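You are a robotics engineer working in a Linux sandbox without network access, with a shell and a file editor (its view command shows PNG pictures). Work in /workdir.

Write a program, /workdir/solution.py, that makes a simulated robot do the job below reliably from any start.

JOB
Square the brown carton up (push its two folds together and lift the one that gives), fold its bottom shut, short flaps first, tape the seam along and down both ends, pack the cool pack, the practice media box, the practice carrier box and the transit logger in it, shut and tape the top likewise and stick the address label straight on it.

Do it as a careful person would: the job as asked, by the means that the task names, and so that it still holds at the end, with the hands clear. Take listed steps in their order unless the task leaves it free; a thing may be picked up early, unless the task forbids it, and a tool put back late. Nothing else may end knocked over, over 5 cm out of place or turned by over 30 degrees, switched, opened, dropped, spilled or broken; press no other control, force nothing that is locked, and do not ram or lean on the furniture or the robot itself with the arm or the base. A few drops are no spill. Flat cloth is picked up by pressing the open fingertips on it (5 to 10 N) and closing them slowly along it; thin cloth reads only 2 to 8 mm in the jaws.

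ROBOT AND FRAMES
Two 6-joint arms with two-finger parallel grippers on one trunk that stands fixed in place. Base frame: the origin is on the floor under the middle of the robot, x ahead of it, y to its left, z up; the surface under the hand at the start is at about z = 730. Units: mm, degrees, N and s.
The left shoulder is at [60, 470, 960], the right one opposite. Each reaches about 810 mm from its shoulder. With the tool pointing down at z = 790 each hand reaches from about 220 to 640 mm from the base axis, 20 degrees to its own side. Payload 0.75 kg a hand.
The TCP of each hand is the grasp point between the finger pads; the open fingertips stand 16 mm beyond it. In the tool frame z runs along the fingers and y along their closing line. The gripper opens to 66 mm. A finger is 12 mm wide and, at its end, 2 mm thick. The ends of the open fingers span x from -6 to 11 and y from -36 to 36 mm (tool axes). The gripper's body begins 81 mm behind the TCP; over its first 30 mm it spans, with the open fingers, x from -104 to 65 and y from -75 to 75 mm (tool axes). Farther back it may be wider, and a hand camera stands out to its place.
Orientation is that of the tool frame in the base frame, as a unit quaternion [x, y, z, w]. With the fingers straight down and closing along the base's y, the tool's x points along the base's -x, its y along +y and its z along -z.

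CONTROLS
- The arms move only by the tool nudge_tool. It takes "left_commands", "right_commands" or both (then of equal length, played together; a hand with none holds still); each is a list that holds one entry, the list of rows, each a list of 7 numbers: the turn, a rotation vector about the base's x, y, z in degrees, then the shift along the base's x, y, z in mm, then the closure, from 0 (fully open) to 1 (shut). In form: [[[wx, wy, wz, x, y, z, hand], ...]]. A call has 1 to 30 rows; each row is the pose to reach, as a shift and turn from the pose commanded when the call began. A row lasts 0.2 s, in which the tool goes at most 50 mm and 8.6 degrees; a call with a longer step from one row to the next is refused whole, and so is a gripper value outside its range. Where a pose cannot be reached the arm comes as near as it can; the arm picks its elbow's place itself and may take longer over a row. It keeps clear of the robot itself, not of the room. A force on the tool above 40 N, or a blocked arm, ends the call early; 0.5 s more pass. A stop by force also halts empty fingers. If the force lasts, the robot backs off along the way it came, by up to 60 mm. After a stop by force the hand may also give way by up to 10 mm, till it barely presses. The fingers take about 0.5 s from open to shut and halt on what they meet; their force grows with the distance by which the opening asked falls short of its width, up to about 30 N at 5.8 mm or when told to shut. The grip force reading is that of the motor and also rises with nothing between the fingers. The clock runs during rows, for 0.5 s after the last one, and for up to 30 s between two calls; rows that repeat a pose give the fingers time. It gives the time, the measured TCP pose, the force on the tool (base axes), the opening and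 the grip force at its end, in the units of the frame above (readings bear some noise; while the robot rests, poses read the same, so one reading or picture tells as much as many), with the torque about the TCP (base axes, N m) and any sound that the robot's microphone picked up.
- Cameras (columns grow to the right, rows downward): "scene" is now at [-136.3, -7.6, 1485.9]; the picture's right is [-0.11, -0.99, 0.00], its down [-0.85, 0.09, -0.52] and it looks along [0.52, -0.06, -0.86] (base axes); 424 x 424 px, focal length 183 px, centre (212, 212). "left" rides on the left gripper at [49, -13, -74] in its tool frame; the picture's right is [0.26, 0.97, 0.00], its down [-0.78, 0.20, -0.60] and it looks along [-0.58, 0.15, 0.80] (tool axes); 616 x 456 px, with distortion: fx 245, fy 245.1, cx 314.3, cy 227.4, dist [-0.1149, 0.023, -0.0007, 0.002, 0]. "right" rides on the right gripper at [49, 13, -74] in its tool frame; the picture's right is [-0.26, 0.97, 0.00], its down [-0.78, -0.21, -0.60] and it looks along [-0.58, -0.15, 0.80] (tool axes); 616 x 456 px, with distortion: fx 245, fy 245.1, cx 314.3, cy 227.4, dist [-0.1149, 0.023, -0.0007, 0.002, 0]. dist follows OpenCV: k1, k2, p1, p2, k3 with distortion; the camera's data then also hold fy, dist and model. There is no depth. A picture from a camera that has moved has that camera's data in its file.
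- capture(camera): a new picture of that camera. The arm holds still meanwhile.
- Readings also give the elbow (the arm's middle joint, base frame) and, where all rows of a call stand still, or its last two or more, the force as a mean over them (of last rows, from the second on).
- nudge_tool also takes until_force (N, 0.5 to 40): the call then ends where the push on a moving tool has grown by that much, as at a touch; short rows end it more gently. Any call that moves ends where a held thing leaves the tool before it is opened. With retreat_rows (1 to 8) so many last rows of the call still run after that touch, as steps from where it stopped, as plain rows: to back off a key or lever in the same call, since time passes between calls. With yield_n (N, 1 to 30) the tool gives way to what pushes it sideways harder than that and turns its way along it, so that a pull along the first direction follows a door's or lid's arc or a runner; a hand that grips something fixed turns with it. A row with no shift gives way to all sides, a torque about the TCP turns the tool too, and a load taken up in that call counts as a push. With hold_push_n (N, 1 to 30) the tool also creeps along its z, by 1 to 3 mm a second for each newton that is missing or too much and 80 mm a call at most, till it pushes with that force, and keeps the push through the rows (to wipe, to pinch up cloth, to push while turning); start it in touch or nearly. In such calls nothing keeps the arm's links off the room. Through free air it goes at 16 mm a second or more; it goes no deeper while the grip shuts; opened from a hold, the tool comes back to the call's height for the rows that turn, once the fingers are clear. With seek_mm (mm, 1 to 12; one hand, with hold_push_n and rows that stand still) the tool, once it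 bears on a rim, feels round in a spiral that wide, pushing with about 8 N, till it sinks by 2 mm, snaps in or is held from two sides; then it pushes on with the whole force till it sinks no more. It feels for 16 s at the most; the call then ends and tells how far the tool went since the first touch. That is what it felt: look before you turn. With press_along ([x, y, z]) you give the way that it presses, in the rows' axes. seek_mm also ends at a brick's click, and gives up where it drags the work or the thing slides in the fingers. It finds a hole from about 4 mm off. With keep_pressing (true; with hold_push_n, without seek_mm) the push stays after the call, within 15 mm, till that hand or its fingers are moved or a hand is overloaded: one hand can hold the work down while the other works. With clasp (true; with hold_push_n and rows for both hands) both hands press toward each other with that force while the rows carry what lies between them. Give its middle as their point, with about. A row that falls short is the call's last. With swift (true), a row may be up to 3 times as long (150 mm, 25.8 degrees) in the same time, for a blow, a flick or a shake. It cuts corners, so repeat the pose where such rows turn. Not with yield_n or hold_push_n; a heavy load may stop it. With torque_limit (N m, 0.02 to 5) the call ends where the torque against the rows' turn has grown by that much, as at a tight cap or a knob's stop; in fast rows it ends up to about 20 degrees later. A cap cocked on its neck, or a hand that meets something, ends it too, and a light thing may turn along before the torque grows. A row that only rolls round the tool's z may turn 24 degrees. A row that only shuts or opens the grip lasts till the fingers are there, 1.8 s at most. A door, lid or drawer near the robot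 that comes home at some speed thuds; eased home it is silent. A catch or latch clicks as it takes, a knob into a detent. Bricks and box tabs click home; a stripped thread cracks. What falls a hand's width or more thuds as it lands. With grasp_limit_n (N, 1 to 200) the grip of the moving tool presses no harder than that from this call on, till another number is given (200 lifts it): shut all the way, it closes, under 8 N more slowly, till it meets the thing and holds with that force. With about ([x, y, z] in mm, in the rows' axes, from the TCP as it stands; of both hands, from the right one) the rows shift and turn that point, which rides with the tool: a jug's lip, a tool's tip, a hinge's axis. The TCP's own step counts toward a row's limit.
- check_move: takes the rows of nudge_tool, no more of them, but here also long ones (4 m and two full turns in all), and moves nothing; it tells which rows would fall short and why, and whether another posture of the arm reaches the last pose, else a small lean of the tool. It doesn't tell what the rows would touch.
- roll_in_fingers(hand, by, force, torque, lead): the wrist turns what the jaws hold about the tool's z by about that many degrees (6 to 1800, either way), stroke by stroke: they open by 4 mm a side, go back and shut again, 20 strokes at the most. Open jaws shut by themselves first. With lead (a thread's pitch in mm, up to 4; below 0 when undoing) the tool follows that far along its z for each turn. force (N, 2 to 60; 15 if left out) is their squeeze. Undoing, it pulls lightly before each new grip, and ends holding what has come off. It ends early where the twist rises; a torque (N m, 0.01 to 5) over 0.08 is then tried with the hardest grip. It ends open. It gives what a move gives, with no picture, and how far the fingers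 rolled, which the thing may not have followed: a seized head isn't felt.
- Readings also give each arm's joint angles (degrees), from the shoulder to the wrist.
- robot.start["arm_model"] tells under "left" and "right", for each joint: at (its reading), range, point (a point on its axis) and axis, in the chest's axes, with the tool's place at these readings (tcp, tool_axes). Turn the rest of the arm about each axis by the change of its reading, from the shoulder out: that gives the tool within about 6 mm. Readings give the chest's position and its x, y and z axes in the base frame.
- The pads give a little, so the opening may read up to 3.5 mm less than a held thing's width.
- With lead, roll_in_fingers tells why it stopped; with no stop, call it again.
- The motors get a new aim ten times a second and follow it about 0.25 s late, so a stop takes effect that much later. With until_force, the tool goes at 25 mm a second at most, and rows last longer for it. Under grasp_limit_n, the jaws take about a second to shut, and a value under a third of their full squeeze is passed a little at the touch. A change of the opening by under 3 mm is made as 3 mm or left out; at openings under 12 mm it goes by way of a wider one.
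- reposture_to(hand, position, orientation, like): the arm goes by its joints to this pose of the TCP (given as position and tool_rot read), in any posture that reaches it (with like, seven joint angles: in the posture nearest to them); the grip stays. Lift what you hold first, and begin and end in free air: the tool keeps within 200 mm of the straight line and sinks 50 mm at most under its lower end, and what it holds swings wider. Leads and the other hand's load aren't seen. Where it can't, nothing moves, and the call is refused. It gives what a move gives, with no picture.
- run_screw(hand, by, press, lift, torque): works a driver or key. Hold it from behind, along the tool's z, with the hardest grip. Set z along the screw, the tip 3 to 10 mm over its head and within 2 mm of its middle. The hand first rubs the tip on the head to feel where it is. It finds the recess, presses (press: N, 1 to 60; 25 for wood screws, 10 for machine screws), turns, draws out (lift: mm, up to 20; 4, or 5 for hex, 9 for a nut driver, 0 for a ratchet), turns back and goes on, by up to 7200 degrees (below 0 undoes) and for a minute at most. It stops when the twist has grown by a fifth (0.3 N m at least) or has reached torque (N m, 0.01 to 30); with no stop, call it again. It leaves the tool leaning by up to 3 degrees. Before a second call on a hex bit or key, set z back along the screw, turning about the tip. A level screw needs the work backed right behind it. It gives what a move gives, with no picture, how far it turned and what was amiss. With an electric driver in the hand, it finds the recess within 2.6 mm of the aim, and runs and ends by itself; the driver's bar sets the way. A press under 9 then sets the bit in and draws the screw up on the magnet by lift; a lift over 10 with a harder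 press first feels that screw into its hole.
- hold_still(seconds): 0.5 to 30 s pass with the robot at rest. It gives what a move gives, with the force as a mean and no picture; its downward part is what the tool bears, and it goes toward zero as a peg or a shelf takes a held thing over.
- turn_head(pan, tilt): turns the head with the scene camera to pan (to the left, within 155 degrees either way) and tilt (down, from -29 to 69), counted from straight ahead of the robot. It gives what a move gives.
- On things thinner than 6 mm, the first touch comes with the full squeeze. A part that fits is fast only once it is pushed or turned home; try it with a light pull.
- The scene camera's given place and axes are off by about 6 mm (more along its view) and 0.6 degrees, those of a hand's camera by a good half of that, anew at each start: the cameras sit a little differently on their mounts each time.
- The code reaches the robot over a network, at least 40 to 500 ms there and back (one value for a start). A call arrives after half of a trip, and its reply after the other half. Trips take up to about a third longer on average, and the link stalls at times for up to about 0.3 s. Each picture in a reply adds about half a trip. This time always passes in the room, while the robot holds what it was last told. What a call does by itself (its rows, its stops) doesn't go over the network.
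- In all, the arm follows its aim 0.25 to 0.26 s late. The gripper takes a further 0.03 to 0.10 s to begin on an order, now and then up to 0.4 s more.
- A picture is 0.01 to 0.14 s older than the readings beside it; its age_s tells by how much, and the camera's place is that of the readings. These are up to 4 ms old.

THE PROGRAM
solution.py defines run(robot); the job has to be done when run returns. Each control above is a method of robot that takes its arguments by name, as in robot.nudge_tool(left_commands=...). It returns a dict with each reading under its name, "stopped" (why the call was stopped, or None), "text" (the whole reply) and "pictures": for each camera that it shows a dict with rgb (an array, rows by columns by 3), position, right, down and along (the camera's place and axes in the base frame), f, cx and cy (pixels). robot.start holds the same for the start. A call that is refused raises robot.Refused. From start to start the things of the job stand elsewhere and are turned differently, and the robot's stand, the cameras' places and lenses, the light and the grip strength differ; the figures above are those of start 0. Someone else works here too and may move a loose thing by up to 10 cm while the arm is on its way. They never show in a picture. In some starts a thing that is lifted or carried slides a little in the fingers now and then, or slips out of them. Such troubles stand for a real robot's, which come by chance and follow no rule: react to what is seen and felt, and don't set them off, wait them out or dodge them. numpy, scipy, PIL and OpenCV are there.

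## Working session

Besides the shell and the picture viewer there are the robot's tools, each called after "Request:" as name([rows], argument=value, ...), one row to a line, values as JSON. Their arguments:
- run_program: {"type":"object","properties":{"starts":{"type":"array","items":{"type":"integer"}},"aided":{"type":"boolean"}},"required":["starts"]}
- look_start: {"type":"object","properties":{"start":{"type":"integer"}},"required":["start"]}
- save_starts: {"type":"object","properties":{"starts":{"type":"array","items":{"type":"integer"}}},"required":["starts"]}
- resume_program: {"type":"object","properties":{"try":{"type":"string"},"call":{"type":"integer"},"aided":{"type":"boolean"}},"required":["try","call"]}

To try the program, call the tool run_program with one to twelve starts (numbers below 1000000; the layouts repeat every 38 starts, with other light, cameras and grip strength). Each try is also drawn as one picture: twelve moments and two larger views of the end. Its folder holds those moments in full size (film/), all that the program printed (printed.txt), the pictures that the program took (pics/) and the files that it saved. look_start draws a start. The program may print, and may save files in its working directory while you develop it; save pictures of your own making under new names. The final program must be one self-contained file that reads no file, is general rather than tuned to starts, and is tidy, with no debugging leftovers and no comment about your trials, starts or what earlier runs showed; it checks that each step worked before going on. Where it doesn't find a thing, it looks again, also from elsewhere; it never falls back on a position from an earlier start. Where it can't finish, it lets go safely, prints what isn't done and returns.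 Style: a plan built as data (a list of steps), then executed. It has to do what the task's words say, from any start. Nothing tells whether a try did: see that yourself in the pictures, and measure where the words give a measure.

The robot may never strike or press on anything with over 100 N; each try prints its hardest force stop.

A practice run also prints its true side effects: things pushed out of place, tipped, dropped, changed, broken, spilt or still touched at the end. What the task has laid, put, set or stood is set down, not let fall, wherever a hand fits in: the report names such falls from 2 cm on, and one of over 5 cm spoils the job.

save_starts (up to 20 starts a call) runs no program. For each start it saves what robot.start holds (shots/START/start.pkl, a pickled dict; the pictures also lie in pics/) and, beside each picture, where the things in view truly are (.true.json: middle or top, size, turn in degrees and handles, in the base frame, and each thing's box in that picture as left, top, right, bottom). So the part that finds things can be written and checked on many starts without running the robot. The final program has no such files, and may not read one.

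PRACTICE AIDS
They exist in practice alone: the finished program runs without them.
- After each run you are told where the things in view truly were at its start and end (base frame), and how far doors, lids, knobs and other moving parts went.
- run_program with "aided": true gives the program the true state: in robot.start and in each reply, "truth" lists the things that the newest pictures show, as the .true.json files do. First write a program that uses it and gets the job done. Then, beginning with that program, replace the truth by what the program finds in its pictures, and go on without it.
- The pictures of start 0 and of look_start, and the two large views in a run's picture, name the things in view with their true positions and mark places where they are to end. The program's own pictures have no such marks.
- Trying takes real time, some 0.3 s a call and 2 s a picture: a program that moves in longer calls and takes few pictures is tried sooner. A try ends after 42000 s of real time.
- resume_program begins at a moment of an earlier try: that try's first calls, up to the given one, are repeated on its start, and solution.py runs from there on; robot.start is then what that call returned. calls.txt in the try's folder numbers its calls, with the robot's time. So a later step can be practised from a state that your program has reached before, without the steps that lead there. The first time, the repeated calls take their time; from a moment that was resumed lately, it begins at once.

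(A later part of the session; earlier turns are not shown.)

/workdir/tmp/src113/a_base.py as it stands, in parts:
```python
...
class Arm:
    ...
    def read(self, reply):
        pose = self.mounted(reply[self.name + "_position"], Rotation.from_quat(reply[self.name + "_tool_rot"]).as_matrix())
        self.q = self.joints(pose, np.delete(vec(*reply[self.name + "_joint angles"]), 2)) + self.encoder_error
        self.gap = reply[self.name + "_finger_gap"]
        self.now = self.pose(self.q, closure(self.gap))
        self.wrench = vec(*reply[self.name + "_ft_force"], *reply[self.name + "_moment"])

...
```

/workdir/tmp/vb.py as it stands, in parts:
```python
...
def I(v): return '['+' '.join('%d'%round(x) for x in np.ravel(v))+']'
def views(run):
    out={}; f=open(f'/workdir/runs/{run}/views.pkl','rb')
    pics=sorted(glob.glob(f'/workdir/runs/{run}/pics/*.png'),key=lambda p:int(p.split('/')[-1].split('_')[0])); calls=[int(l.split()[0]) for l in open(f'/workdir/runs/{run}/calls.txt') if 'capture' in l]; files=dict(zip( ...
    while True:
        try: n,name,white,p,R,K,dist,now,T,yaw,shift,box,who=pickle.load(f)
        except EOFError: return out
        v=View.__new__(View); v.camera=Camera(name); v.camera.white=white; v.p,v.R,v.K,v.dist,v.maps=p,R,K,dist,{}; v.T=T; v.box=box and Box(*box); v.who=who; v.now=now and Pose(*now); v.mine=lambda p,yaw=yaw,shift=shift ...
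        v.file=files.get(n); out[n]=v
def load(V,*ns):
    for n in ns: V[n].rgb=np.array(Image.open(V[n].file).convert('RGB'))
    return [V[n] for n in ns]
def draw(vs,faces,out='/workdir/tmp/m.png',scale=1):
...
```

```bash
cd /workdir && cat src/e_see.py && cat src/z_plan.py
```

```text
# ---------------------------------------------------------------- finding things in pictures

TINTS = {"brown": (4, 0.085), "pale orange": (4, 0.085), "orange": (0, 0.16), "yellow": (27, 0.14), "pale green": (97, 0.035),
         "green": (110, 0.13), "blue": (-179, 0.14), "shiny blue": (-179, 0.08)}  # hue, and the saturation from which it counts
BURNT = 246
# A part's faces show its cue, but for so many last ones, the holes. Print or blur may hide all but the share that is due.
Part = namedtuple("Part", "cue weight faces holes due", defaults=(0, 1.0))


def channels(view):
    """Red, green and blue relative to the table. Where brown or blue is burnt out, its likely colour is restored."""
    rgb = cv2.GaussianBlur(view.rgb.astype(np.float32), (0, 0), 0.6)
    (r, g, b), (burnt_r, burnt_g, burnt_b) = np.moveaxis(rgb / view.camera.white, 2, 0), np.moveaxis(rgb > BURNT, 2, 0)
    brown = burnt_r & (0.4 * g < b) & (b < 0.82 * g)
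    g = np.where(brown & burnt_g, np.maximum(g, 1.5 * b), g)
    r = np.where(brown, np.maximum(r, 1.25 * g), r)
    b = np.where(burnt_b & (r < 0.7 * g), np.maximum(b, 1.45 * g), b)
    return np.float32([r, g, b])


def colours(view):
    """Hue, saturation and relative brightness of each pixel."""
    if "colours" not in view.maps:
        r, g, b = channels(view)
        u, v, level = r - b, (2 * g - r - b) / 3 ** 0.5, np.maximum(np.maximum(r, g), b)
        light = float(np.percentile(level[::4, ::4], 88) * (1 + 0.6 * (view.rgb[::4, ::4] > BURNT).mean()))
        view.maps["colours"] = bearing(v, u), np.hypot(u, v) / (r + g + b + 0.02), level / light
    return view.maps["colours"]


def evidence(view, cue):
    """For each pixel: 1 where it shows the cue, -1 where it doesn't, 0 where it is too dark to tell."""
    if cue not in view.maps:
        hue, saturation, level = colours(view)
        lit, burnt = np.clip((level - 0.38) / 0.15, 0, 1), view.rgb > BURNT
        if cue == "light":
            shown = np.clip((level - 0.65) / 0.25, -1, 1)
        elif cue == "print":
            detail = cv2.morphologyEx(level, cv2.MORPH_BLACKHAT, np.ones((7, 7)))
            shown = np.clip(cv2.blur(detail, (7, 7)) / 0.04 - 1, np.where(burnt[..., 2], -0.1, -0.6), 1) * lit
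        else:
            centre, half = TINTS[cue]
            if "orange" in cue:
                hue = np.where(burnt[..., 0], hue - np.clip(hue, 0, 30), hue)
            if "pale" in cue:
                lit = lit * ~burnt[..., 1]
            kin = np.clip((max(24, 1.1 / half) - abs((hue - centre + 180) % 360 - 180)) / 10, 0, 1)
            shown = np.clip((saturation * kin - half) / min(half, 0.14), -1, 1)
            shown = shown * np.where(shown > 0, np.clip((level - 0.1) / 0.1, 0, 1), lit)
        doubtful = "orange" in cue and view.camera.white.max() > BURNT
        view.maps[cue] = np.float32(shown * (0.3 if doubtful else 1))
    return view.maps[cue]


def sample(values, view, points):
    """A picture's values where the view shows a grid of points."""
    pixels = view.project(points.reshape(-1, 3)).reshape(len(points), -1, 2)
    return cv2.remap(values, pixels.astype(np.float32), None, cv2.INTER_LINEAR)


def table_colour(view):
    """The colour of white: the table's or, if that is burnt out, that of the greys in the picture."""
    pixels = view.project(skin((280, -560, TABLE), (620, 420, TABLE), 10)).round().astype(int)
    pixels = pixels[((pixels >= 0) & (pixels < view.rgb.shape[1::-1])).all(1)]
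    samples = view.rgb[pixels[:, 1], pixels[:, 0]].astype(float)
    white = np.median(samples[samples.min(1) >= np.percentile(samples.min(1), 70)], axis=0)
    if white.max() < BURNT:
        return white
    greys = view.rgb[(view.rgb.max(2) < BURNT) & (view.rgb.min(2) > 30)].astype(float)
    return 300 * np.median(greys / greys.mean(1, keepdims=True), axis=0)


def outline(faces, pieces=4):
    """The faces with more points along their sides, so that they can bend with the lens."""
    shares = np.arange(pieces)[:, None] / pieces
    return (faces[:, :, None] * (1 - shares) + np.roll(faces, -1, 1)[:, :, None] * shares).reshape(len(faces), -1, 3)


class Window:
    """The evidence for a part in the region of one view where it may be."""

    def __init__(self, view, part, slack, size):
        self.view = view
        self.signs = [1] * (len(part.faces) - part.holes) + [-1] * part.holes
        points = part.faces.reshape(-1, 3)
        distance = np.linalg.norm(points - view.p, axis=1).mean()
        pixels = view.project((points[:, None] + corners((-slack, -slack, 0), (slack, slack, slack))).reshape(-1, 3))
        shape = view.rgb.shape[1::-1]
        self.low, high = (np.clip(edge, 0, shape).astype(int) for edge in (pixels.min(0), pixels.max(0) + 1))
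        self.usable = (high - self.low).min() > 6 and (points.mean(0) - view.p) @ view.R[:, 2] > 20
        if self.usable:
            region = evidence(view, part.cue)[self.low[1]:high[1], self.low[0]:high[0]]
            extent = np.maximum((high - self.low) * size // (high - self.low).max(), 2)
            self.evidence, self.zoom = cv2.resize(region, tuple(extent.tolist())), extent / (high - self.low)
            self.weight = part.weight * min(distance / view.K[0, 0], 1.6) ** 2 / self.zoom.prod()

    def cover(self, faces):
        pixels = (self.view.project(faces.reshape(-1, 3)) + 0.5 - self.low) * self.zoom - 0.5
        mask = np.zeros(self.evidence.shape, np.float32)
        for polygon, sign in zip((np.clip(pixels, -3000, 3000) * 16).astype(np.int32).reshape(len(faces), -1, 2), self.signs):
            cv2.fillPoly(mask, [polygon], sign, shift=4)
        return mask

    def score(self, faces):
        return self.weight * cv2.sumElems(self.cover(faces) * self.evidence)[0]


def fit(model, guess, steps, views, pull=0.0, size=260):
    """The parameters with which the model's parts cover their cues best, and the share of the worst one that agrees.

    The search starts with the given steps; pull is what a step away from the guess costs, in square mm.
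    """
    guess, steps = vec(*guess), vec(*steps)
    windows = [[window for window in (Window(view, part, 15 + 3 * steps[0], size) for view in views) if window.usable]
               for part in model(*guess)]

    def score(values):
        outlines = [outline(part.faces) for part in model(*values)]
        return (sum(window.score(faces) for faces, group in zip(outlines, windows) for window in group)
                - pull * abs((values - guess) / np.maximum(steps, 1e-9)).sum())

    best, top = guess, score(guess)
    for scale in (1, 0.5, 0.25, 0.12, 0.06):
        for _ in range(8):
            before = best
            for step in np.diag(steps * scale)[steps > 0]:
                for trial in (best + step, best - step):
                    value = score(trial)
                    if value > top:
                        best, top = trial, value
                        break
            if best is before:
                break
            value = score(2 * best - before)
            if value > top:
                best, top = 2 * best - before, value
    shares = []
    for part, group in zip(model(*best), windows):
        for sign in (1, -1)[:1 + bool(part.holes)]:
            votes = [sign * window.weight * window.evidence[window.cover(outline(part.faces)) == sign] for window in group]
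            shares.append(sum(vote.clip(0).sum() for vote in votes) / (part.due * sum(abs(vote).sum() for vote in votes) + 40))
    return best, min(shares)


def in_reach(x):
    return (210 < x) & (x < 675)


def search(thing, views):
    """The few places on the table where a thing's outline, seen from above, matches the views best."""
    cell = 4.0
    xs, ys = np.arange(140, 720, cell), np.arange(*thing.y_range, cell)
    grid = np.stack(np.meshgrid(xs, ys), -1).reshape(-1, 2)
    scores = np.ones((len(thing.yaws), 1)) * in_reach(grid[:, 0])
    for part in thing.parts:
        points = np.column_stack([grid, np.full(len(grid), TABLE + part.faces[..., 2].max())])
        plan = sum(sample(evidence(view, part.cue), view, points.reshape(len(ys), -1, 3)).clip(0) for view in views)
        half = int(np.linalg.norm(part.faces[..., :2], axis=2).max() / cell) + 1.5
        for score, yaw in zip(scores, thing.yaws):
            stamp = np.zeros((int(8 * half),) * 2, np.float32)
            for left, face in zip(range(len(part.faces), 0, -1), part.faces @ rot_z(yaw).T):
                cv2.fillPoly(stamp, [((face[:, :2] / cell + half) * 4).astype(np.int32)], 1 if left > part.holes else -1)
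            stamp = cv2.resize(stamp, None, fx=0.25, fy=0.25, interpolation=cv2.INTER_AREA)
            match = cv2.filter2D(plan, -1, stamp / stamp.clip(0).sum(), borderType=cv2.BORDER_CONSTANT).ravel()
            score *= (0.1 + match.clip(0)) ** (1 / len(thing.parts))
    enough = 0.6 * scores.max()
    for _ in range(5):
        turn, spot = np.unravel_index(scores.argmax(), scores.shape)
        if scores[turn, spot] >= enough:
            yield (*grid[spot], thing.yaws[turn])
        alike = cos_sin(np.subtract(thing.yaws, thing.yaws[turn]))[0] > 0
        scores[np.ix_(alike, np.linalg.norm(grid - grid[spot], axis=1) < 60)] = -np.inf


def locate(thing, views, last=None):
    """The place of a thing that lies on the table, or None. Where it was last seen has the benefit of the doubt."""
    def rated(guess, pull=0.0, credit=1.0):
        (x, y, yaw), agreement = fit(thing.model, guess, (5, 5, 5), views, pull, size=170)
        if last and np.hypot(x - last.x, y - last.y) > 150:
            credit = 0.8
        return credit * agreement * in_reach(x) * (thing in ITEMS or abs(yaw) < 75), Place(x, y, yaw)

    fits = [rated(guess) for guess in search(thing, views)] + ([rated(last[:3], 12, 1.15)] if last else [])
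    if thing in ITEMS:
        lookalikes = (90, 0), (180, 0), (180, 0.75 * thing.width)  # across, the other way round, and that about its stripe
        fits += [rated((*place.world(Y * aside)[:2], place.yaw + turn))
                 for place in filter(None, (max(fits)[1], last)) for turn, aside in lookalikes]
    agreement, place = max(fits)
    stayed = last and place.distance(last) < 10
    return place if agreement > thing.likeness * (0.7 if stayed else 1) else None


# ---------------------------------------------------------------- what the things look like

def rectangle(x0, x1, y0, y1, z):
    return np.array([[(x0, y0, z), (x1, y0, z), (x1, y1, z), (x0, y1, z)]], float)


def cuboid(x0, x1, y0, y1, z0, z1):
    low, high = rectangle(x0, x1, y0, y1, z0)[0], rectangle(x0, x1, y0, y1, z1)[0]
    return np.array([high, *([low[k - 1], low[k], high[k], high[k - 1]] for k in range(4))])


def disc(x, y, z, radius):
    c, s = cos_sin(np.arange(0, 360, 22.5))
    return np.column_stack([x + radius * c, y + radius * s, np.full(len(c), z)])[None]


class Thing:
    """A rigid thing on the table: its looks, its bulk (pairs of corners), and where and how turned to seek it."""

    likeness = 0.62

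    def __init__(self, name, parts, bulk, y_range, yaws):
        self.name, self.parts, self.bulk, self.y_range, self.yaws = name, parts, bulk, y_range, yaws

    def model(self, *place):
        return [part._replace(faces=Place(*place).world(part.faces)) for part in self.parts]

    def blocks(self, place):
        return [Block(place, low, high) for low, high in self.bulk]


class Item(Thing):
    """A thing to pack: a block of one tint, or with a printed white top that has a stripe along one side."""

    likeness = 0.36

    def __init__(self, name, length, width, height, tint, stripe=None):
        self.length, self.width, self.height = length, width, height
        x, y = length / 2, width / 2
        parts = [Part(tint, 1, cuboid(1 - x, x - 1, 1 - y, y - 1, 0, height - 1))]
        if stripe:
            parts = [Part(stripe, 0.7, rectangle(2 - x, x - 2, 0.54 * y, y - 2, height), due=0.45),
                     Part(tint, 0.5, np.vstack([parts[0].faces[::2], rectangle(2 - x, x - 2, 2 - y, 0.54 * y, height)]), 1),
                     Part("print", 0.3, rectangle(-0.7 * x, 0.7 * x, -0.6 * y, 0.3 * y, height))]
        super().__init__(name, parts, [((-x, -y, 0), (x, y, height))], (-60, 680), range(0, 360 if stripe else 180, 12))


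COOL_PACK = Item("cool pack", 100, 54, 24, "blue")
MEDIA_BOX = Item("practice media box", 90, 54, 38, "pale green", "green")
CARRIER_BOX = Item("practice carrier box", 100, 40, 26, "pale orange", "orange")
LOGGER = Item("transit logger", 68, 40, 18, "yellow")
ITEMS = COOL_PACK, MEDIA_BOX, CARRIER_BOX, LOGGER
GUN_HUB = 126, 26.5, 55
GUN = Thing("tape gun", [Part("shiny blue", 1, disc(*GUN_HUB, 36)), Part("blue", 1, cuboid(-59, 64, -9, 9, 16, 43))],
            [((-62, -11, 0), (70, 11, 45)), ((70, -28, 0), (178, 80, 58)), ((178, -56, 0), (244, 25, 56))],
            (-720, -100), range(-56, 57, 8))
LABEL = Thing("address label",
              [Part("blue", 2, rectangle(41, 57, -38, 38, 76), due=0.7), Part("print", 0.5, rectangle(-48, -30, -24, 24, 76), due=0.7),
               Part("light", 0.5, np.vstack([rectangle(-25, 41, -38, 38, 76), rectangle(-25, 82, 38, 58, 76),
                                             rectangle(-25, 82, -58, -38, 76), rectangle(60, 82, -38, 38, 76)]), 3)],
              [((-34, -60, 0), (85, 60, 75))], (-860, -300), range(-60, 61, 10))
FLAT = Thing("flat carton", [Part("brown", 1, np.vstack([cuboid(-124, 124, -257, -38, 3, 11), cuboid(-122, 122, -38, 108, 2, 7)]))],
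             [((-125, -258, 0), (125, 110, 13))], (-520, 420), range(-60, 61, 6))

HALF_WIDTH, HALF_LENGTH, HALF_HEIGHT, FLAP = 78.5, 113.5, 50.75, 74.0
FLAPS = "near", "far", "left", "right"
ON_FLAPS, ON_BOTTOM = 126.0, 52.5  # height of the carton's middle


class Box(namedtuple("Box", "x y yaw z pitch shear near far left right skirt brown", defaults=(1.0,))):
    """The opened carton: its middle, its turn about its own y, its upper flaps' folds, its lower half's length, its share of brown."""

    @property
    def middle(self):
        return Place(*self[:4])

    @property
    def rim(self):
        return Place(self.x, self.y, self.yaw, self.z + HALF_HEIGHT)

    @property
    def lid(self):
        return Place(self.x, self.y, self.yaw, self.z + ON_BOTTOM)

    def resting(self):
        """No flap stays bent far outward. Lying on its side, the carton is the lower the more it is out of square."""
        box = self._replace(**{flap: max(getattr(self, flap), -30) for flap in FLAPS})
        return box._replace(z=HALF_WIDTH * cos_sin(self.shear)[0]) if self.pitch else box

    def faces(self):
        across, along = rot_z(self.shear) @ X * HALF_WIDTH, Y * HALF_LENGTH
        faces = []
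        for middle, half, fold, top in ((-across, along, self.near, 51), (across, -along, self.far, 51),
                                        (along, across, self.left, 47), (-along, -across, self.right, 47)):
            c, s = cos_sin(fold)
            edge = np.array([middle - half, middle + half]) + Z * top
            faces.append([*edge, *(edge[::-1] - Z * (top + self.skirt))])
            faces.append([*edge, *(edge[::-1] + FLAP * (c * Z + s * unit(np.cross(half, Z))))])
        return np.array(faces) @ rot_y(self.pitch).T

    def block(self):
        points = self.faces().reshape(-1, 3)
        return Block(self.middle, points.min(0), points.max(0))

    def holds(self, place, margin=0.0):
        x, y, _ = abs(self.middle.local(place.world(ZERO)))
        return x < HALF_WIDTH - margin and y < HALF_LENGTH - margin

    def or_else(self, other, views):
        """Whichever of two guesses the views bear out better."""
        def support(box):
            return sum(window.score(outline(box.middle.world(box.faces()))) for window in windows if window.usable)

        windows = [Window(view, Part("brown", 1, self.middle.world(self.faces())), 80, 260) for view in views]
        return max(self, other, key=support)

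    def fitted(self, views, **steps):
        """The carton as the views show it, with its place and the named figures free, and how well it agrees."""
        def model(*values):
            trial = Box(*values).resting()
            return [Part("brown", 1, trial.middle.world(trial.faces()), due=self.brown)]

        box, steps = self, [{"x": 8, "y": 8, "yaw": 4, **steps}.get(field, 0) for field in self._fields]
        for _ in range(5):
            values, agreement = fit(model, box, steps, views, pull=6)
            box, before = Box(*values).resting(), box
            if box.middle.distance(before.middle) < 15:
                break
        return box, agreement


# ---------------------------------------------------------------- the plan

def stand_back(job):
    job.park(*job.rig.arms)


Step = namedtuple("Step", "name action arguments tries", defaults=((), 3))
PLAN = [
    Step("calibrate and find the things", survey),
    Step("open the flat carton", open_up, tries=5),
    Step("square it up", square_up),
    Step("stand it bottom up", stand_up),
    Step("fold the short bottom flaps", fold_short_flaps),
    Step("fold the far bottom flap", fold_far_flap),
    Step("fold the near bottom flap", fold_near_flap),
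    Step("tape the bottom", tape_seam, tries=5),
    Step("turn the carton over", turn_over),
    Step("spread the top flaps", spread_flaps),
    Step("pack the cool pack", pack, (COOL_PACK, 50, 7, 0, -14), tries=5),
    Step("pack the practice media box", pack, (MEDIA_BOX, -55, 7, 25, 15), tries=5),
    Step("pack the practice carrier box", pack, (CARRIER_BOX, 50, 7 + COOL_PACK.height, 0, -14), tries=5),
    Step("pack the transit logger", pack, (LOGGER, -52, 7 + MEDIA_BOX.height, 25, 12), tries=5),
    Step("fold the short top flaps", fold_short_flaps),
    Step("fold the far top flap", fold_far_flap),
    Step("fold the near top flap", fold_near_flap),
    Step("tape the top", tape_seam, tries=5),
    Step("stick the address label on", stick_label),
    Step("smooth the label down", smooth_label, tries=2),
    Step("take the hands clear", stand_back),
]


def let_go(job):
    """Put down what the hands hold and take them clear of the work."""
    rig = job.rig
    for arm, (thing, place, pose) in list(job.held.items()):
        if not len(arm.carried) or thing is not LABEL and arm.gap < 8:
            x, y, _ = ZERO if thing is LABEL else arm.now.p - pose.p
            job.places[thing] = place._replace(x=place.x + x, y=place.y + y)
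            job.gun_fell |= thing is GUN
            arm.load, arm.carried = NO_LOAD
            del job.held[arm]
    grips = {arm: SHUT if arm in job.held else min(arm.goal.grip, closure(arm.gap + 12)) for arm in rig.arms}
    rig.move({arm: arm.now.gripping(grips[arm]) for arm in rig.arms}, speed=8)
    rig.move({arm: arm.goal.shifted(Z * 8 - arm.goal.R[:, 2] * 25) for arm in rig.arms}, speed=8)
    rig.move({arm: arm.goal.shifted(Z * np.clip(1000 - arm.goal.p[2], 0, 90) + Y * 25 * arm.side) for arm in rig.arms}, speed=15)
    for arm, (thing, place, pose) in list(job.held.items()):
        if thing is GUN:
            put_gun_back(job)
        elif thing is not LABEL:
            job.travel({arm: pose.shifted(Z * 65).gripping(SHUT)}, speed=16, turn=4)
            set_down(job, arm, place, pose)
    job.park(*rig.arms)
    if job.gun_fell:
        fetch_fallen_gun(job)


def take_stock(job):
    """See what has become of the carton."""
    if job.box:
        job.box = job.box.fitted(job.rig.look("scene", *job.rig.arms), shear=4)[0]
        if not job.box.pitch and not job.held:
            inspect(job)


def succeeds(name, action, *arguments):
    try:
        action(*arguments)
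    except Exception as trouble:  # whatever has gone wrong, the hands have to let go
        print(f"{name}: {trouble}")
        return False
    return True


def recover(job):
    if any(succeeds("letting go", let_go, job) for _ in range(3)):
        succeeds("looking again", take_stock, job)


def perform(job, step):
    for job.attempt in range(step.tries):
        if succeeds(step.name, step.action, job, *step.arguments):
            return True
        recover(job)
    return False


def run(robot):
    job = Job(robot)
    for index, step in enumerate(PLAN):
        if not perform(job, step):
            succeeds("putting the label back", return_label, job)
            succeeds("standing back", stand_back, job)
            print("Not done:", "; ".join(step.name for step in PLAN[index:]))
            return
    print("Done.")
```

```bash
cd /workdir && cat src/d_rig.py
```

```text
# ---------------------------------------------------------------- the robot

ROOM = Place(0, 0, 0)
TABLE_TOP = Block(ROOM, (0, -999, -99), (999, 999, 0))
STAND_PLATE = Block(ROOM, (-999, -595, 30), (180, 595, 103))


class Rig:
    """Moves the arms and takes pictures. A station is a dict that gives a Pose for each arm that is to move."""

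    def __init__(self, robot):
        self.robot = robot
        self.left, self.right = self.arms = Arm("left"), Arm("right")
        self.cameras = {arm: Camera(arm.name, arm) for arm in self.arms}
        self.cameras["scene"] = Camera("scene")
        self.heard = ""
        self.reply = None
        self.read(robot.start)
        for arm in self.arms:
            arm.find_aim()
            arm.start_afresh(OPEN)

    def read(self, reply):
        self.reply = reply
        self.heard += "".join(f" {value}" for key, value in reply.items() if "sound" in key or "heard" in key)
        for arm in self.arms:
            arm.read(reply)

    def look(self, *cameras):
        cameras = [self.cameras[key] for key in cameras]
        return [View(camera, self.robot.capture(camera=camera.name)["pictures"][camera.name]) for camera in cameras]

    def play(self, track, **options):
        """Send a track (for each row, each arm's aim and closure) to the robot."""
        while track:
            origin = {arm: arm.pose(arm.aim) for arm in track[0]}
            last, rows, sent = dict(origin), {arm: [] for arm in origin}, []
            while track and len(sent) < 30:
                poses = {arm: arm.pose(*order) for arm, order in track[0].items()}
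                if any(norm(pose.p - last[arm].p) > 49 or norm(turn_of(pose.R @ last[arm].R.T)) > 8.4
                       for arm, pose in poses.items()):
                    track.insert(0, {arm: ((arm.aim + aim) / 2, grip) for arm, (aim, grip) in track[0].items()})
                    continue
                for arm, pose in poses.items():
                    row = (*turn_of(pose.R @ origin[arm].R.T), *(pose.p - origin[arm].p), pose.grip)
                    rows[arm].append([float(value) for value in row])
                    arm.aim = track[0][arm][0]
                last = poses
                sent.append(track.pop(0))
            self.read(self.robot.nudge_tool(**{arm.name + "_commands": [rows[arm]] for arm in rows}, **options))
            stopped = self.reply["stopped"] or ""
            if stopped or "short by" in self.reply["text"]:
                self.read(self.robot.hold_still(seconds=0.5))
                for arm in self.arms:
                    arm.find_aim()
                losers = [arm for arm in self.arms if len(arm.carried) and f"{arm.name} hand): the held thing left" in stopped]
                for arm in losers:
                    arm.load, arm.carried = NO_LOAD
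                done = np.argmin([sum(norm(aim - arm.aim) for arm, (aim, _) in row.items()) for row in sent])
                lack = max(norm(arm.pose(aim).p - arm.pose(arm.aim).p) for arm, (aim, _) in sent[done].items())
                if "the held thing left" in stopped and not losers:
                    track = sent[done:] + track
                elif lack < 15 and not stopped:
                    track = sent[done + 1:] + track
                else:
                    for arm in self.arms:
                        arm.start_afresh(arm.goal.grip)
                    kind = Overload if "force" in stopped and not losers else Trouble
                    raise kind(stopped.split(";")[0].split(" (the")[0] or "a pose was out of reach")

    def move(self, *stations, speed=30.0, turn=6.0, hold=0, **options):
        """Go through the stations on straight lines, at speed mm and turn degrees a row at the most."""
        arms = [arm for arm in self.arms if any(arm in station for station in stations)]
        track = []
        for station in stations:
            legs = {arm: (arm.goal, station.get(arm, arm.goal)) for arm in arms}
            turns = {arm: turn_of(b.R @ a.R.T) for arm, (a, b) in legs.items()}
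            rows = max(max(norm(b.p - a.p + 1.2 * (b.force - a.force)) / speed, norm(turns[arm]) / turn)
                       for arm, (a, b) in legs.items())
            for share in np.linspace(0, 1, int(rows + 0.999) + 1 + (rows < 0.001))[1:]:
                track.append({})
                for arm, (a, b) in legs.items():
                    pose = Pose(a.p + (b.p - a.p) * share, rotation(turns[arm] * share) @ a.R,
                                a.grip if b.grip is None else b.grip, a.force + (b.force - a.force) * share,
                                b.lever if b.force.any() else a.lever)
                    track[-1][arm] = arm.command(arm.joints(pose, arm.goal_q), pose)
        self.play(track + track[-1:] * hold, **options)

    def settle(self, *arms, within=2.0, tries=3):
        """Take up what the soft joints have left of the last move. For hands in free air only."""
        for _ in range(tries):
            row = {}
            for arm in arms:
                if arm.miss() > within:
                    miss = np.clip(arm.goal_q - arm.q, -2, 2)
                    miss *= abs(miss) > 0.07
                    arm.bias = np.clip(arm.bias + miss, -2, 2)
                    arm.slack = np.where(miss * arm.slack < 0, 0.6 * np.sign(miss), arm.slack)
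                    row[arm] = arm.command(arm.goal_q, arm.goal)
            if not row:
                return
            self.play([row])

    def ease(self, arm):
        """Stop pressing, and stay put."""
        arm.start_afresh(arm.goal.grip)
        arm.slack = np.zeros(6)
        self.move({arm: arm.goal})

    def bear_down(self, arm):
        """Press harder till the hand is as low as it should be. Gives what it still lacks."""
        for _ in range(3):
            lack = arm.now.p[2] - arm.goal.p[2]
            if lack > 3.5:
                self.move({arm: arm.goal._replace(force=arm.goal.force - Z * min(0.5 * lack, 2.5))})
        return arm.now.p[2] - arm.goal.p[2]

    def route(self, arm, end, obstacles):
        """A way through joint space to end that keeps the hand off the obstacles and off the other hand."""
        other = self.arms[arm is self.left]
        other_hand = other.surface(other.goal)[::5]

        def clearance(q):
            points = arm.surface(arm.pose(q))
            between = np.linalg.norm(points[::5, None] - other_hand, axis=2).min() - 45
            gaps = between, STAND_PLATE.gap(points) - 25, *(block.gap(points) for block in [TABLE_TOP, *obstacles])
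            return np.minimum(gaps, 30)

        def raised(q, by):
            return q - vec(0, by, 0, 0, 0, 0)

        def worst(way):
            return min((clearance(q) - enough).min()
                       for a, b in zip(way, way[1:]) for q in np.linspace(a, b, int(abs(a - b).max() / 7) + 3))

        start = arm.goal_q
        enough = np.minimum(clearance(start), clearance(end)) - 3
        rated = []
        for first, last in ((0, 0), (0, 12), (12, 0), (12, 12), (0, 25), (25, 0), (25, 25), (40, 40)):
            way = [start, raised(start, first), raised(end, last), end]
            rated.append((worst(way), way))
            if rated[-1][0] >= 0:
                break
        return max(rated, key=lambda entry: entry[0])[1]

    def travel(self, station, obstacles, speed=42.0, turn=7.5):
        """Go to a station through joint space, round the obstacles."""
        ways = {}
        for arm, pose in station.items():
            way = self.route(arm, arm.joints(pose), obstacles)
            way = np.vstack([np.linspace(a, b, 25) for a, b in zip(way, way[1:])])
            poses = [arm.pose(q) for q in way]
            steps = [max(norm(a.p - b.p) / speed, norm(turn_of(a.R @ b.R.T)) / turn, abs(change).max() / 10, 1e-6)
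                     for a, b, change in zip(poses, poses[1:], np.diff(way, axis=0))]
            ways[arm] = way, np.cumsum([0, *steps])
            arm.bias = arm.bias * 0.5
        rows = int(max(marks[-1] for _, marks in ways.values())) + 2
        pace = np.cumsum([min(1, 0.35 * min(row + 1, rows + 1 - row)) for row in range(rows + 1)])
        track = [{} for _ in pace]
        for arm, (way, marks) in ways.items():
            grip = arm.goal.grip if station[arm].grip is None else station[arm].grip
            for row, share in zip(track, pace / pace[-1]):
                q = vec(*(np.interp(share * marks[-1], marks, joint) for joint in way.T))
                row[arm] = arm.command(q, arm.pose(q, grip))
        self.play(track)
        for arm in station:
            arm.refine_aim()
```

```bash
cd /workdir && grep -n "held thing\|left the tool" runs/1{09,13,14,17}_start*/log.txt | cut -c1-330
```

```text
runs/109_start78/log.txt:483:  STOP 640 stopped in row 12 (right hand): the held thing left the tool; the commanded pose is now the measured one
runs/109_start78/log.txt:484:!! stopped in row 12 (right hand): the held thing left the tool
runs/114_start152/log.txt:340:  STOP 443 stopped in row 5 (left hand): the held thing left the tool; the commanded pose is now the measured one
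runs/114_start152/log.txt:341:!! stopped in row 5 (left hand): the held thing left the tool
runs/114_start154/log.txt:297:  STOP 393 stopped in row 5 (left hand): the held thing left the tool; the commanded pose is now the measured one
runs/114_start154/log.txt:298:!! stopped in row 5 (left hand): the held thing left the tool
runs/117_start122/log.txt:547:  STOP 686 stopped in row 5 (left hand): the held thing left the tool; the commanded pose is now the measured one
runs/117_start122/log.txt:548:!! stopped in row 5 (left hand): the held thing left the tool
runs/117_start190/log.txt:290:  STOP 376 stopped in row 5 (left hand): the held thing left the tool; the commanded pose is now the measured one
runs/117_start190/log.txt:291:!! stopped in row 5 (left hand): the held thing left the tool
runs/117_start190/log.txt:360:  STOP 468 stopped in row 6 (left hand): the held thing left the tool; the commanded pose is now the measured one
runs/117_start190/log.txt:361:!! stopped in row 6 (left hand): the held thing left the tool
runs/117_start199/log.txt:303:  STOP 399 stopped in row 7 (left hand): the held thing left the tool; the commanded pose is now the measured one
runs/117_start199/log.txt:304:!! stopped in row 7 (left hand): the held thing left the tool
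runs/117_start201/log.txt:36:  STOP 61 stopped in row 5 (left hand): the held thing left the tool; the commanded pose is now the measured one
runs/117_start201/log.txt:37:!! stopped in row 5 (left hand): the held thing left the tool
runs/117_start207/log.txt:335:  STOP 430 stopped in row 5 (left hand): the held thing left the tool; the commanded pose is now the measured one
runs/117_start207/log.txt:336:!! stopped in row 5 (left hand): the held thing left the tool
```

```bash
cd /workdir && sed -n 283,294p runs/117_start190/log.txt | cut -c1-260; echo; sed -n 350,368p runs/117_start190/log.txt | cut -c1-260; echo; sed -n 293,310p runs/117_start199/log.txt | cut -c1-260
```

```text
369 529 m pick:1103 l[522 470 49]e[0 0 -1] r[375 -174 160]e[-1 0 0]  
  find practice media box [515 469 177] T[515 469 179 19 0]
371 529 s pick:1103 l[522 470 49]e[0 0 -1] r[375 -174 160]e[-1 0 0]  
372 531 m pick:1103 l[524 470 18]e[1 1 0] r[375 -174 160]e[-1 0 0]  
  find practice media box [511 468 178] T[515 469 179 19 0]
374 531 s pick:1103 l[524 470 18]e[1 1 0] r[375 -174 160]e[-1 0 0]  
375 534 m pick:1105 l[524 469 17]e[1 0 -1]g57 r[375 -174 160]e[-1 0 0]  
  STOP 376 stopped in row 5 (left hand): the held thing left the tool; the commanded pose is now the measured one
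!! stopped in row 5 (left hand): the held thing left the tool
378 539 m let_go:2135 l[202 433 -13]e[-2 0 -2]g12 r[-7 -191 55]e[-2 0 -2]  
379 540 m let_go:2136 l[209 436 15]e[-6 0 -4]g12 r[-7 -216 68]e[-2 0 -1]  
380 542 m let_go:2137 l[212 462 106]e[-6 1 -3]g12 r[-11 -240 159]e[-4 0 0]  

454 634 t pick:1103 l[520 388 85]e[0 2 2]g58 r[376 -171 155]e[-3 -2 -5]  
  find transit logger [514 383 206] T[514 382 27 9 0]
457 635 m pick:1103 l[516 386 38]e[-3 1 -2]g58 r[376 -171 155]e[-3 -2 -5]  
  find transit logger [514 383 207] T[514 382 27 9 0]
460 636 s pick:1103 l[518 385 39]e[0 0 -1]g58b[1 3 -9 -2 5 4] r[376 -171 155]e[-3 -2 -5]  
461 638 m pick:1103 l[520 383 7]e[2 -2 0]g58b[1 3 -9 -2 5 4] r[376 -171 155]e[-3 -2 -5]  
  find transit logger [514 382 208] T[514 382 27 9 0]
465 640 s pick:1103 l[517 386 6]e[-2 1 -1]g58b[-3 -6 8 -4 0 0] r[376 -171 155]e[-3 -2 -5]  
466 642 m pick:1105 l[516 389 6]e[-3 4 -1]g39b[-3 -6 8 -4 0 0] r[376 -171 155]e[-3 -2 -5]  
467 644 m pick:1111 l[515 390 83]e[-3 5 0]g39b[-3 -6 8 -4 0 0] r[376 -171 155]e[-3 -2 -5]  
  STOP 468 stopped in row 6 (left hand): the held thing left the tool; the commanded pose is now the measured one
!! stopped in row 6 (left hand): the held thing left the tool
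470 648 m let_go:2135 l[193 274 90]e[-6 -4 -5]g12 r[-2 -191 50]e[0 0 -2]  
471 650 m let_go:2136 l[195 281 120]e[-7 -3 -7]g12 r[-4 -215 64]e[-1 1 0]  
472 652 m let_go:2137 l[198 307 143]e[-7 -2 -9]g12 r[-5 -241 154]e[-1 0 0]  
473 658 t let_go:2144 l[19 342 142]e[-6 -3 -5] r[-48 -490 146]e[2 0 -1]  
  box [361 13 6 52] s4 [-11 -18 1 -3] 0.98 T[363 15 5 52] p-90 r0 s-3 fb90 lb89 bt-11 ft-18
477 664 t inspect:1451 l[-2 185 55]e[-2 0 -2] r[-3 -185 54]e[-3 0 -3]  
  box [361 14 5 52] s4 [-12 -17 0 -4] 0.97 T[363 15 5 52] p-90 r0 s-3 fb90 lb89 rb89 bt-11 ft-18

387 551 t pick:1103 l[490 413 90]e[0 0 -2] r[372 -192 161]e[0 -1 1]  
  find practice media box [491 407 279] T[491 405 -81 19 0]
390 553 m pick:1103 l[492 414 50]e[2 -1 1] r[372 -192 161]e[0 -1 1]  
  find practice media box [491 405 279] T[491 405 -81 19 0]
393 554 s pick:1103 l[490 416 49]e[-1 0 0] r[372 -192 161]e[0 -1 1]  
394 556 m pick:1103 l[490 413 18]e[0 1 1] r[372 -192 161]e[0 -1 1]  
  find practice media box [491 405 279] T[491 405 -81 19 0]
396 556 s pick:1103 l[490 413 18]e[0 1 1] r[372 -192 161]e[0 -1 1]  
397 559 m pick:1105 l[490 413 17]e[0 1 0]g53 r[372 -192 161]e[0 -1 1]  
398 560 m pick:1111 l[490 413 92]e[0 1 0]g53 r[372 -192 161]e[0 -1 1]  
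  STOP 399 stopped in row 7 (left hand): the held thing left the tool; the commanded pose is now the measured one
!! stopped in row 7 (left hand): the held thing left the tool
401 565 m let_go:2135 l[172 202 91]e[1 0 0]g27 r[-5 -194 56]e[-1 0 -2]  
402 566 m let_go:2136 l[171 215 121]e[4 2 1]g27 r[-8 -218 68]e[-3 0 -2]  
403 568 m let_go:2137 l[172 240 154]e[3 2 1]g27 r[-8 -243 158]e[-1 1 -1]  
404 574 t let_go:2144 l[28 364 149]e[4 2 2] r[-45 -473 146]e[1 0 0]  
  box [361 -1 5 52] s5 [-15 -15 0 -6] 0.98 T[360 -4 5 52] p-90 r0 s-2 lb89 bt-12 ft-17
408 581 t inspect:1451 l[0 184 54]e[0 -1 -3] r[-2 -185 53]e[-2 0 -4]  
```

```bash
cd /workdir; sed -n '464,470p' runs/117_start190/calls.txt | cut -c1-300; sed -n '395,401p' runs/117_start199/calls.txt | cut -c1-300
```

```text
464 638.9 s nudge_tool
465 639.7 s nudge_tool
466 642.4 s nudge_tool
467 644.0 s nudge_tool
468 646.6 s nudge_tool
469 647.6 s hold_still
470 648.4 s nudge_tool
395 555.6 s capture
396 555.7 s capture
397 558.7 s nudge_tool
398 560.3 s nudge_tool
399 563.0 s nudge_tool
400 564.0 s hold_still
401 564.8 s nudge_tool
```

```bash
cd /workdir && sed -n 368,400p runs/117_start190/log.txt | cut -c1-200; echo; sed -n 310,340p runs/117_start199/log.txt | cut -c1-200; cat tmp/vb.py; ls runs/117_start190 runs/117_start190/film
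```

```text
  box [361 14 5 52] s4 [-12 -17 0 -4] 0.97 T[363 15 5 52] p-90 r0 s-3 fb90 lb89 rb89 bt-11 ft-18
  box [361 14 5 52] s4 [-12 -17 0 -4] 0.97 T[363 15 5 52] p-90 r0 s-3 fb90 lb89 rb89 bt-11 ft-18
482 664 m pack:1177 l[-3 183 55]e[-2 0 -2] r[-2 -186 54]e[-3 0 -3]  
483 671 t pack:1177 l[76 236 170]e[0 0 0] r[-1 -187 54]e[-1 -1 -3]  
486 674 t pack:1177 l[69 490 124]e[2 -2 0] r[-1 -187 54]e[-1 -1 -3]  
489 676 t pack:1177 l[24 349 148]e[-2 -1 0] r[-1 -187 54]e[-1 -1 -3]  
!! the transit logger is not to be seen
492 677 m let_go:2135 l[23 349 148]e[-1 0 0] r[0 -187 54]e[1 0 0]  
493 678 m let_go:2136 l[20 340 180]e[-1 0 0] r[-2 -212 68]e[-1 0 2]  
494 680 m let_go:2137 l[25 366 180]e[2 0 0] r[-5 -236 157]e[-1 1 1]  
495 686 t let_go:2144 l[27 350 146]e[1 1 -2] r[-50 -485 149]e[2 0 2]  
  box [362 15 6 52] s6 [-12 -17 0 -4] 0.98 T[363 15 5 52] p-90 r0 s-3 fb90 lb89 bt-11 ft-18
499 693 t inspect:1451 l[-1 185 56]e[-1 0 0] r[0 -185 56]e[0 0 -1]  
  box [362 15 6 52] s6 [-15 -17 0 -1] 0.97 T[363 15 5 52] p-90 r0 s-3 fb90 lb89 rb89 bt-11 ft-18
  box [362 15 6 52] s6 [-12 -16 0 -1] 0.97 T[363 15 5 52] p-90 r0 s-3 fb90 lb89 rb89 bt-11 ft-18
504 693 m pack:1177 l[-1 185 56]e[-1 0 0] r[0 -185 56]e[0 0 -1]  
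505 699 t pack:1177 l[77 237 170]e[1 2 0] r[1 -185 56]e[1 0 -1]  
508 702 t pack:1177 l[69 490 124]e[1 -2 0] r[1 -185 56]e[1 0 -1]  
511 704 t pack:1177 l[25 348 147]e[-2 -1 0] r[1 -185 56]e[1 0 -1]  
!! the transit logger is not to be seen
514 706 m let_go:2135 l[24 347 147]e[-1 -1 0] r[1 -186 55]e[1 0 -1]  
515 707 m let_go:2136 l[23 339 179]e[1 -1 0] r[-2 -209 68]e[-2 1 0]  
516 709 m let_go:2137 l[26 365 180]e[2 0 1] r[-4 -235 158]e[-2 0 0]  
517 715 t let_go:2144 l[27 349 147]e[1 0 -1] r[-55 -486 148]e[0 0 2]  
  box [362 14 6 52] s4 [-12 -16 0 -1] 0.98 T[363 15 5 52] p-90 r0 s-3 fb90 lb89 bt-11 ft-18
521 721 t inspect:1451 l[-1 186 57]e[-1 1 0] r[0 -185 55]e[0 0 -2]  
  box [360 14 6 52] s4 [-9 -16 -3 -5] 0.98 T[363 15 5 52] p-90 r0 s-3 fb90 lb89 rb89 bt-11 ft-18
  box [360 14 6 52] s4 [-11 -17 -3 -5] 0.98 T[363 15 5 52] p-90 r0 s-3 fb90 lb89 rb89 bt-11 ft-18
526 721 m pack:1177 l[1 186 57]e[-1 1 0] r[2 -185 55]e[0 0 -2]  
527 728 t pack:1177 l[78 237 172]e[0 1 2] r[2 -185 55]e[0 0 -2]  
530 731 t pack:1177 l[71 492 125]e[1 0 1] r[2 -185 55]e[0 0 -2]  
533 733 t pack:1177 l[27 348 150]e[-2 -1 2] r[2 -185 55]e[0 0 -2]  
!! the transit logger is not to be seen

408 581 t inspect:1451 l[0 184 54]e[0 -1 -3] r[-2 -185 53]e[-2 0 -4]  
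  box [361 -5 5 52] s5 [-15 -15 -7 3] 0.98 T[360 -4 5 52] p-90 r0 s-2 lb89 rb89 bt-12 ft-17
  box [361 -5 5 52] s5 [-14 -14 -7 3] 0.98 T[360 -4 5 52] p-90 r0 s-2 lb89 rb89 bt-12 ft-17
413 581 m pack:1177 l[1 188 54]e[0 -1 -3] r[-2 -181 53]e[-2 0 -4]  
414 588 t pack:1177 l[76 256 171]e[0 0 1] r[-1 -181 53]e[-2 0 -3]  
417 591 t pack:1177 l[66 512 124]e[1 0 0] r[-1 -181 53]e[-2 0 -3]  
420 594 t pack:1177 l[24 368 148]e[-1 0 0] r[-1 -181 53]e[-2 0 -3]  
!! the practice media box is not to be seen
423 595 m let_go:2135 l[23 368 149]e[-1 -1 0] r[-2 -182 53]e[0 0 0]  
424 597 m let_go:2136 l[21 360 180]e[0 0 0] r[-3 -205 65]e[-2 1 -1]  
425 599 m let_go:2137 l[24 384 180]e[0 -1 1] r[-4 -230 156]e[0 1 0]  
426 605 t let_go:2144 l[26 369 146]e[1 1 -1] r[-44 -467 149]e[1 0 2]  
  box [361 -6 5 52] s5 [-15 -15 -7 3] 0.98 T[360 -4 5 52] p-90 r0 s-2 lb89 bt-12 ft-17
430 611 t inspect:1451 l[0 184 55]e[0 -1 -2] r[-1 -185 54]e[-1 0 -3]  
  box [360 0 5 52] s5 [-15 -16 -3 -3] 0.97 T[360 -4 5 52] p-90 r-0 s-2 lb89 rb89 bt-12 ft-17
  box [360 0 5 52] s5 [-14 -18 -3 -3] 0.97 T[360 -4 5 52] p-90 r-0 s-2 lb89 rb89 bt-12 ft-17
435 611 m pack:1177 l[2 178 55]e[0 -1 -2] r[-2 -191 54]e[-1 0 -3]  
437 620 t pack:1177 l[78 251 171]e[0 0 1] r[-2 -191 54]e[-1 0 -3]  
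440 623 t pack:1177 l[69 506 126]e[0 -1 2] r[-2 -191 54]e[-1 0 -3]  
443 625 t pack:1177 l[27 363 148]e[-1 -1 0] r[-2 -191 54]e[-1 0 -3]  
!! the practice media box is not to be seen
446 627 m let_go:2135 l[27 363 148]e[0 0 0] r[-3 -192 52]e[-1 0 -2]  
447 628 m let_go:2136 l[24 355 181]e[0 0 1] r[-4 -215 67]e[-2 1 0]  
448 630 m let_go:2137 l[27 380 181]e[0 0 1] r[-6 -240 157]e[-1 1 1]  
449 636 t let_go:2144 l[30 364 147]e[1 1 -1] r[-48 -471 148]e[1 0 2]  
  box [360 -4 4 52] s6 [-15 -16 -3 -3] 0.98 T[360 -4 5 52] p-90 r0 s-2 lb89 bt-12 ft-17
453 643 t inspect:1451 l[0 185 55]e[0 0 -2] r[-1 -185 55]e[-1 0 -1]  
  box [360 -3 5 52] s6 [-15 -16 -3 -5] 0.97 T[360 -4 5 52] p-90 r-0 s-2 lb89 rb89 bt-12 ft-17
  box [360 -3 5 52] s6 [-14 -16 -3 -5] 0.97 T[360 -4 5 52] p-90 r-0 s-2 lb89 rb89 bt-12 ft-17
458 643 m pack:1177 l[3 183 55]e[0 0 -2] r[-4 -186 55]e[-1 0 -1]  
459 650 t pack:1177 l[77 254 171]e[-1 1 1] r[-4 -187 55]e[-1 0 -1]  
import glob,pickle,sys
from PIL import Image
for f in sorted(glob.glob('/workdir/src/[a-z]_*.py')): exec(compile(open(f).read(),f,'exec'))
np.set_printoptions(precision=1,suppress=True,linewidth=200)
def I(v): return '['+' '.join('%d'%round(x) for x in np.ravel(v))+']'
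def views(run):
    out={}; f=open(f'/workdir/runs/{run}/views.pkl','rb')
    pics=sorted(glob.glob(f'/workdir/runs/{run}/pics/*.png'),key=lambda p:int(p.split('/')[-1].split('_')[0])); calls=[int(l.split()[0]) for l in open(f'/workdir/runs/{run}/calls.txt') if 'capture' in l]; files=dict(zip(calls[::-1],pics[::-1]))
    while True:
        try: n,name,white,p,R,K,dist,now,T,yaw,shift,box,who=pickle.load(f)
        except EOFError: return out
        v=View.__new__(View); v.camera=Camera(name); v.camera.white=white; v.p,v.R,v.K,v.dist,v.maps=p,R,K,dist,{}; v.T=T; v.box=box and Box(*box); v.who=who; v.now=now and Pose(*now); v.mine=lambda p,yaw=yaw,shift=shift:np.asarray(p,float)@rot_z(yaw).T+shift
        v.file=files.get(n); out[n]=v
def load(V,*ns):
    for n in ns: V[n].rgb=np.array(Image.open(V[n].file).convert('RGB'))
    return [V[n] for n in ns]
def draw(vs,faces,out='/workdir/tmp/m.png',scale=1):
    ims=[]
    for v in vs:
        im=v.rgb.copy()
        for F,col in zip(faces,[(255,0,0),(0,255,0),(0,0,255)]):
            for face in outline(F,8): cv2.polylines(im,[(v.project(face)*16).astype(np.int32)],True,col,1,cv2.LINE_AA,4)
        if v.camera.name!='scene': im=im[::-1,::-1]
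        ims.append(np.pad(im,((0,456-len(im)),(0,0),(0,0))))
    Image.fromarray(cv2.resize(np.hstack(ims),None,fx=scale,fy=scale,interpolation=cv2.INTER_AREA)).save(out)
runs/117_start190:
calls.txt
ck1.pkl
ck10.pkl
ck11.pkl
ck12.pkl
ck13.pkl
ck2.pkl
ck3.pkl
ck4.pkl
ck5.pkl
ck6.pkl
ck7.pkl
ck8.pkl
ck9.pkl
film
film.png
log.txt
pics
printed.txt
solution.py
views.pkl

runs/117_start190/film:
00_0s.png
01_146s.png
02_466s.png
03_558s.png
04_609s.png
05_671s.png
06_700s.png
07_721s.png
08_750s.png
09_760s.png
10_783s.png
11_789s.png
```

```bash
cd /workdir && cat > tmp/a.py <<'E'
exec(open('/workdir/tmp/vb.py').read())
rows=[]
for run,ns in (('117_start190',(474,475,487,488)),('117_start199',(405,406,418,419))):
    V=views(run)
    vs=load(V,*ns)
    for v in vs:
        print(run,v.camera.name,[ (t['name'],I(t.get('middle',t.get('top'))),t.get('turn')) for t in v.T if 'logger' in t['name'] or 'media' in t['name']] if isinstance(v.T,list) else {k:v.T[k] for k in v.T if 'logger' in k or 'media' in k})
    draw([vs[0],vs[1],vs[3]],[]); rows.append(np.array(Image.open('/workdir/tmp/m.png')))
Image.fromarray(np.vstack(rows)).save('/workdir/tmp/m.png')
E
python3 tmp/a.py
```

```text
117_start190 scene {'practice media box': {'name': 'practice media box', 'centre': [362.0, -43.0, 756.0], 'size': [90.0, 54.0, 38.0], 'yaw': 95.0, 'tilt': 0, 'foot_top_z': [737.0, 775.0]}, 'transit logger': {'name': 'transit logger', 'centre': [693.0, 408.0, 739.0], 'size': [68.0, 40.0, 18.0], 'yaw': -157.0, 'tilt': 0, 'foot_top_z': [730.0, 748.0]}}
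117_start190 left {'practice media box': {'name': 'practice media box', 'centre': [362.0, -43.0, 756.0], 'size': [90.0, 54.0, 38.0], 'yaw': 95.0, 'tilt': 0, 'foot_top_z': [737.0, 775.0]}, 'transit logger': {'name': 'transit logger', 'centre': [693.0, 408.0, 739.0], 'size': [68.0, 40.0, 18.0], 'yaw': -157.0, 'tilt': 0, 'foot_top_z': [730.0, 748.0]}}
117_start190 scene {'practice media box': {'name': 'practice media box', 'centre': [362.0, -43.0, 756.0], 'size': [90.0, 54.0, 38.0], 'yaw': 95.0, 'tilt': 0, 'foot_top_z': [737.0, 775.0]}, 'transit logger': {'name': 'transit logger', 'centre': [693.0, 408.0, 739.0], 'size': [68.0, 40.0, 18.0], 'yaw': -157.0, 'tilt': 0, 'foot_top_z': [730.0, 748.0]}}
117_start190 left {'practice media box': {'name': 'practice media box', 'centre': [362.0, -43.0, 756.0], 'size': [90.0, 54.0, 38.0], 'yaw': 95.0, 'tilt': 0, 'foot_top_z': [737.0, 775.0]}, 'transit logger': {'name': 'transit logger', 'centre': [693.0, 408.0, 739.0], 'size': [68.0, 40.0, 18.0], 'yaw': -157.0, 'tilt': 0, 'foot_top_z': [730.0, 748.0]}}
117_start199 scene {'practice media box': {'name': 'practice media box', 'centre': [445.0, 262.0, 757.0], 'size': [90.0, 54.0, 38.0], 'yaw': 6.0, 'tilt': 90, 'foot_top_z': [730.0, 784.0]}, 'transit logger': {'name': 'transit logger', 'centre': [633.0, 275.0, 739.0], 'size': [68.0, 40.0, 18.0], 'yaw': -65.0, 'tilt': 0, 'foot_top_z': [730.0, 748.0]}}
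117_start199 left {'practice media box': {'name': 'practice media box', 'centre': [445.0, 262.0, 757.0], 'size': [90.0, 54.0, 38.0], 'yaw': 6.0, 'tilt': 90, 'foot_top_z': [730.0, 784.0]}, 'transit logger': {'name': 'transit logger', 'centre': [633.0, 275.0, 739.0], 'size': [68.0, 40.0, 18.0], 'yaw': -65.0, 'tilt': 0, 'foot_top_z': [730.0, 748.0]}}
117_start199 scene {'practice media box': {'name': 'practice media box', 'centre': [445.0, 262.0, 757.0], 'size': [90.0, 54.0, 38.0], 'yaw': 6.0, 'tilt': 90, 'foot_top_z': [730.0, 784.0]}, 'transit logger': {'name': 'transit logger', 'centre': [633.0, 275.0, 739.0], 'size': [68.0, 40.0, 18.0], 'yaw': -65.0, 'tilt': 0, 'foot_top_z': [730.0, 748.0]}}
117_start199 left {'practice media box': {'name': 'practice media box', 'centre': [445.0, 262.0, 757.0], 'size': [90.0, 54.0, 38.0], 'yaw': 6.0, 'tilt': 90, 'foot_top_z': [730.0, 784.0]}, 'transit logger': {'name': 'transit logger', 'centre': [633.0, 275.0, 739.0], 'size': [68.0, 40.0, 18.0], 'yaw': -65.0, 'tilt': 0, 'foot_top_z': [730.0, 748.0]}}
```

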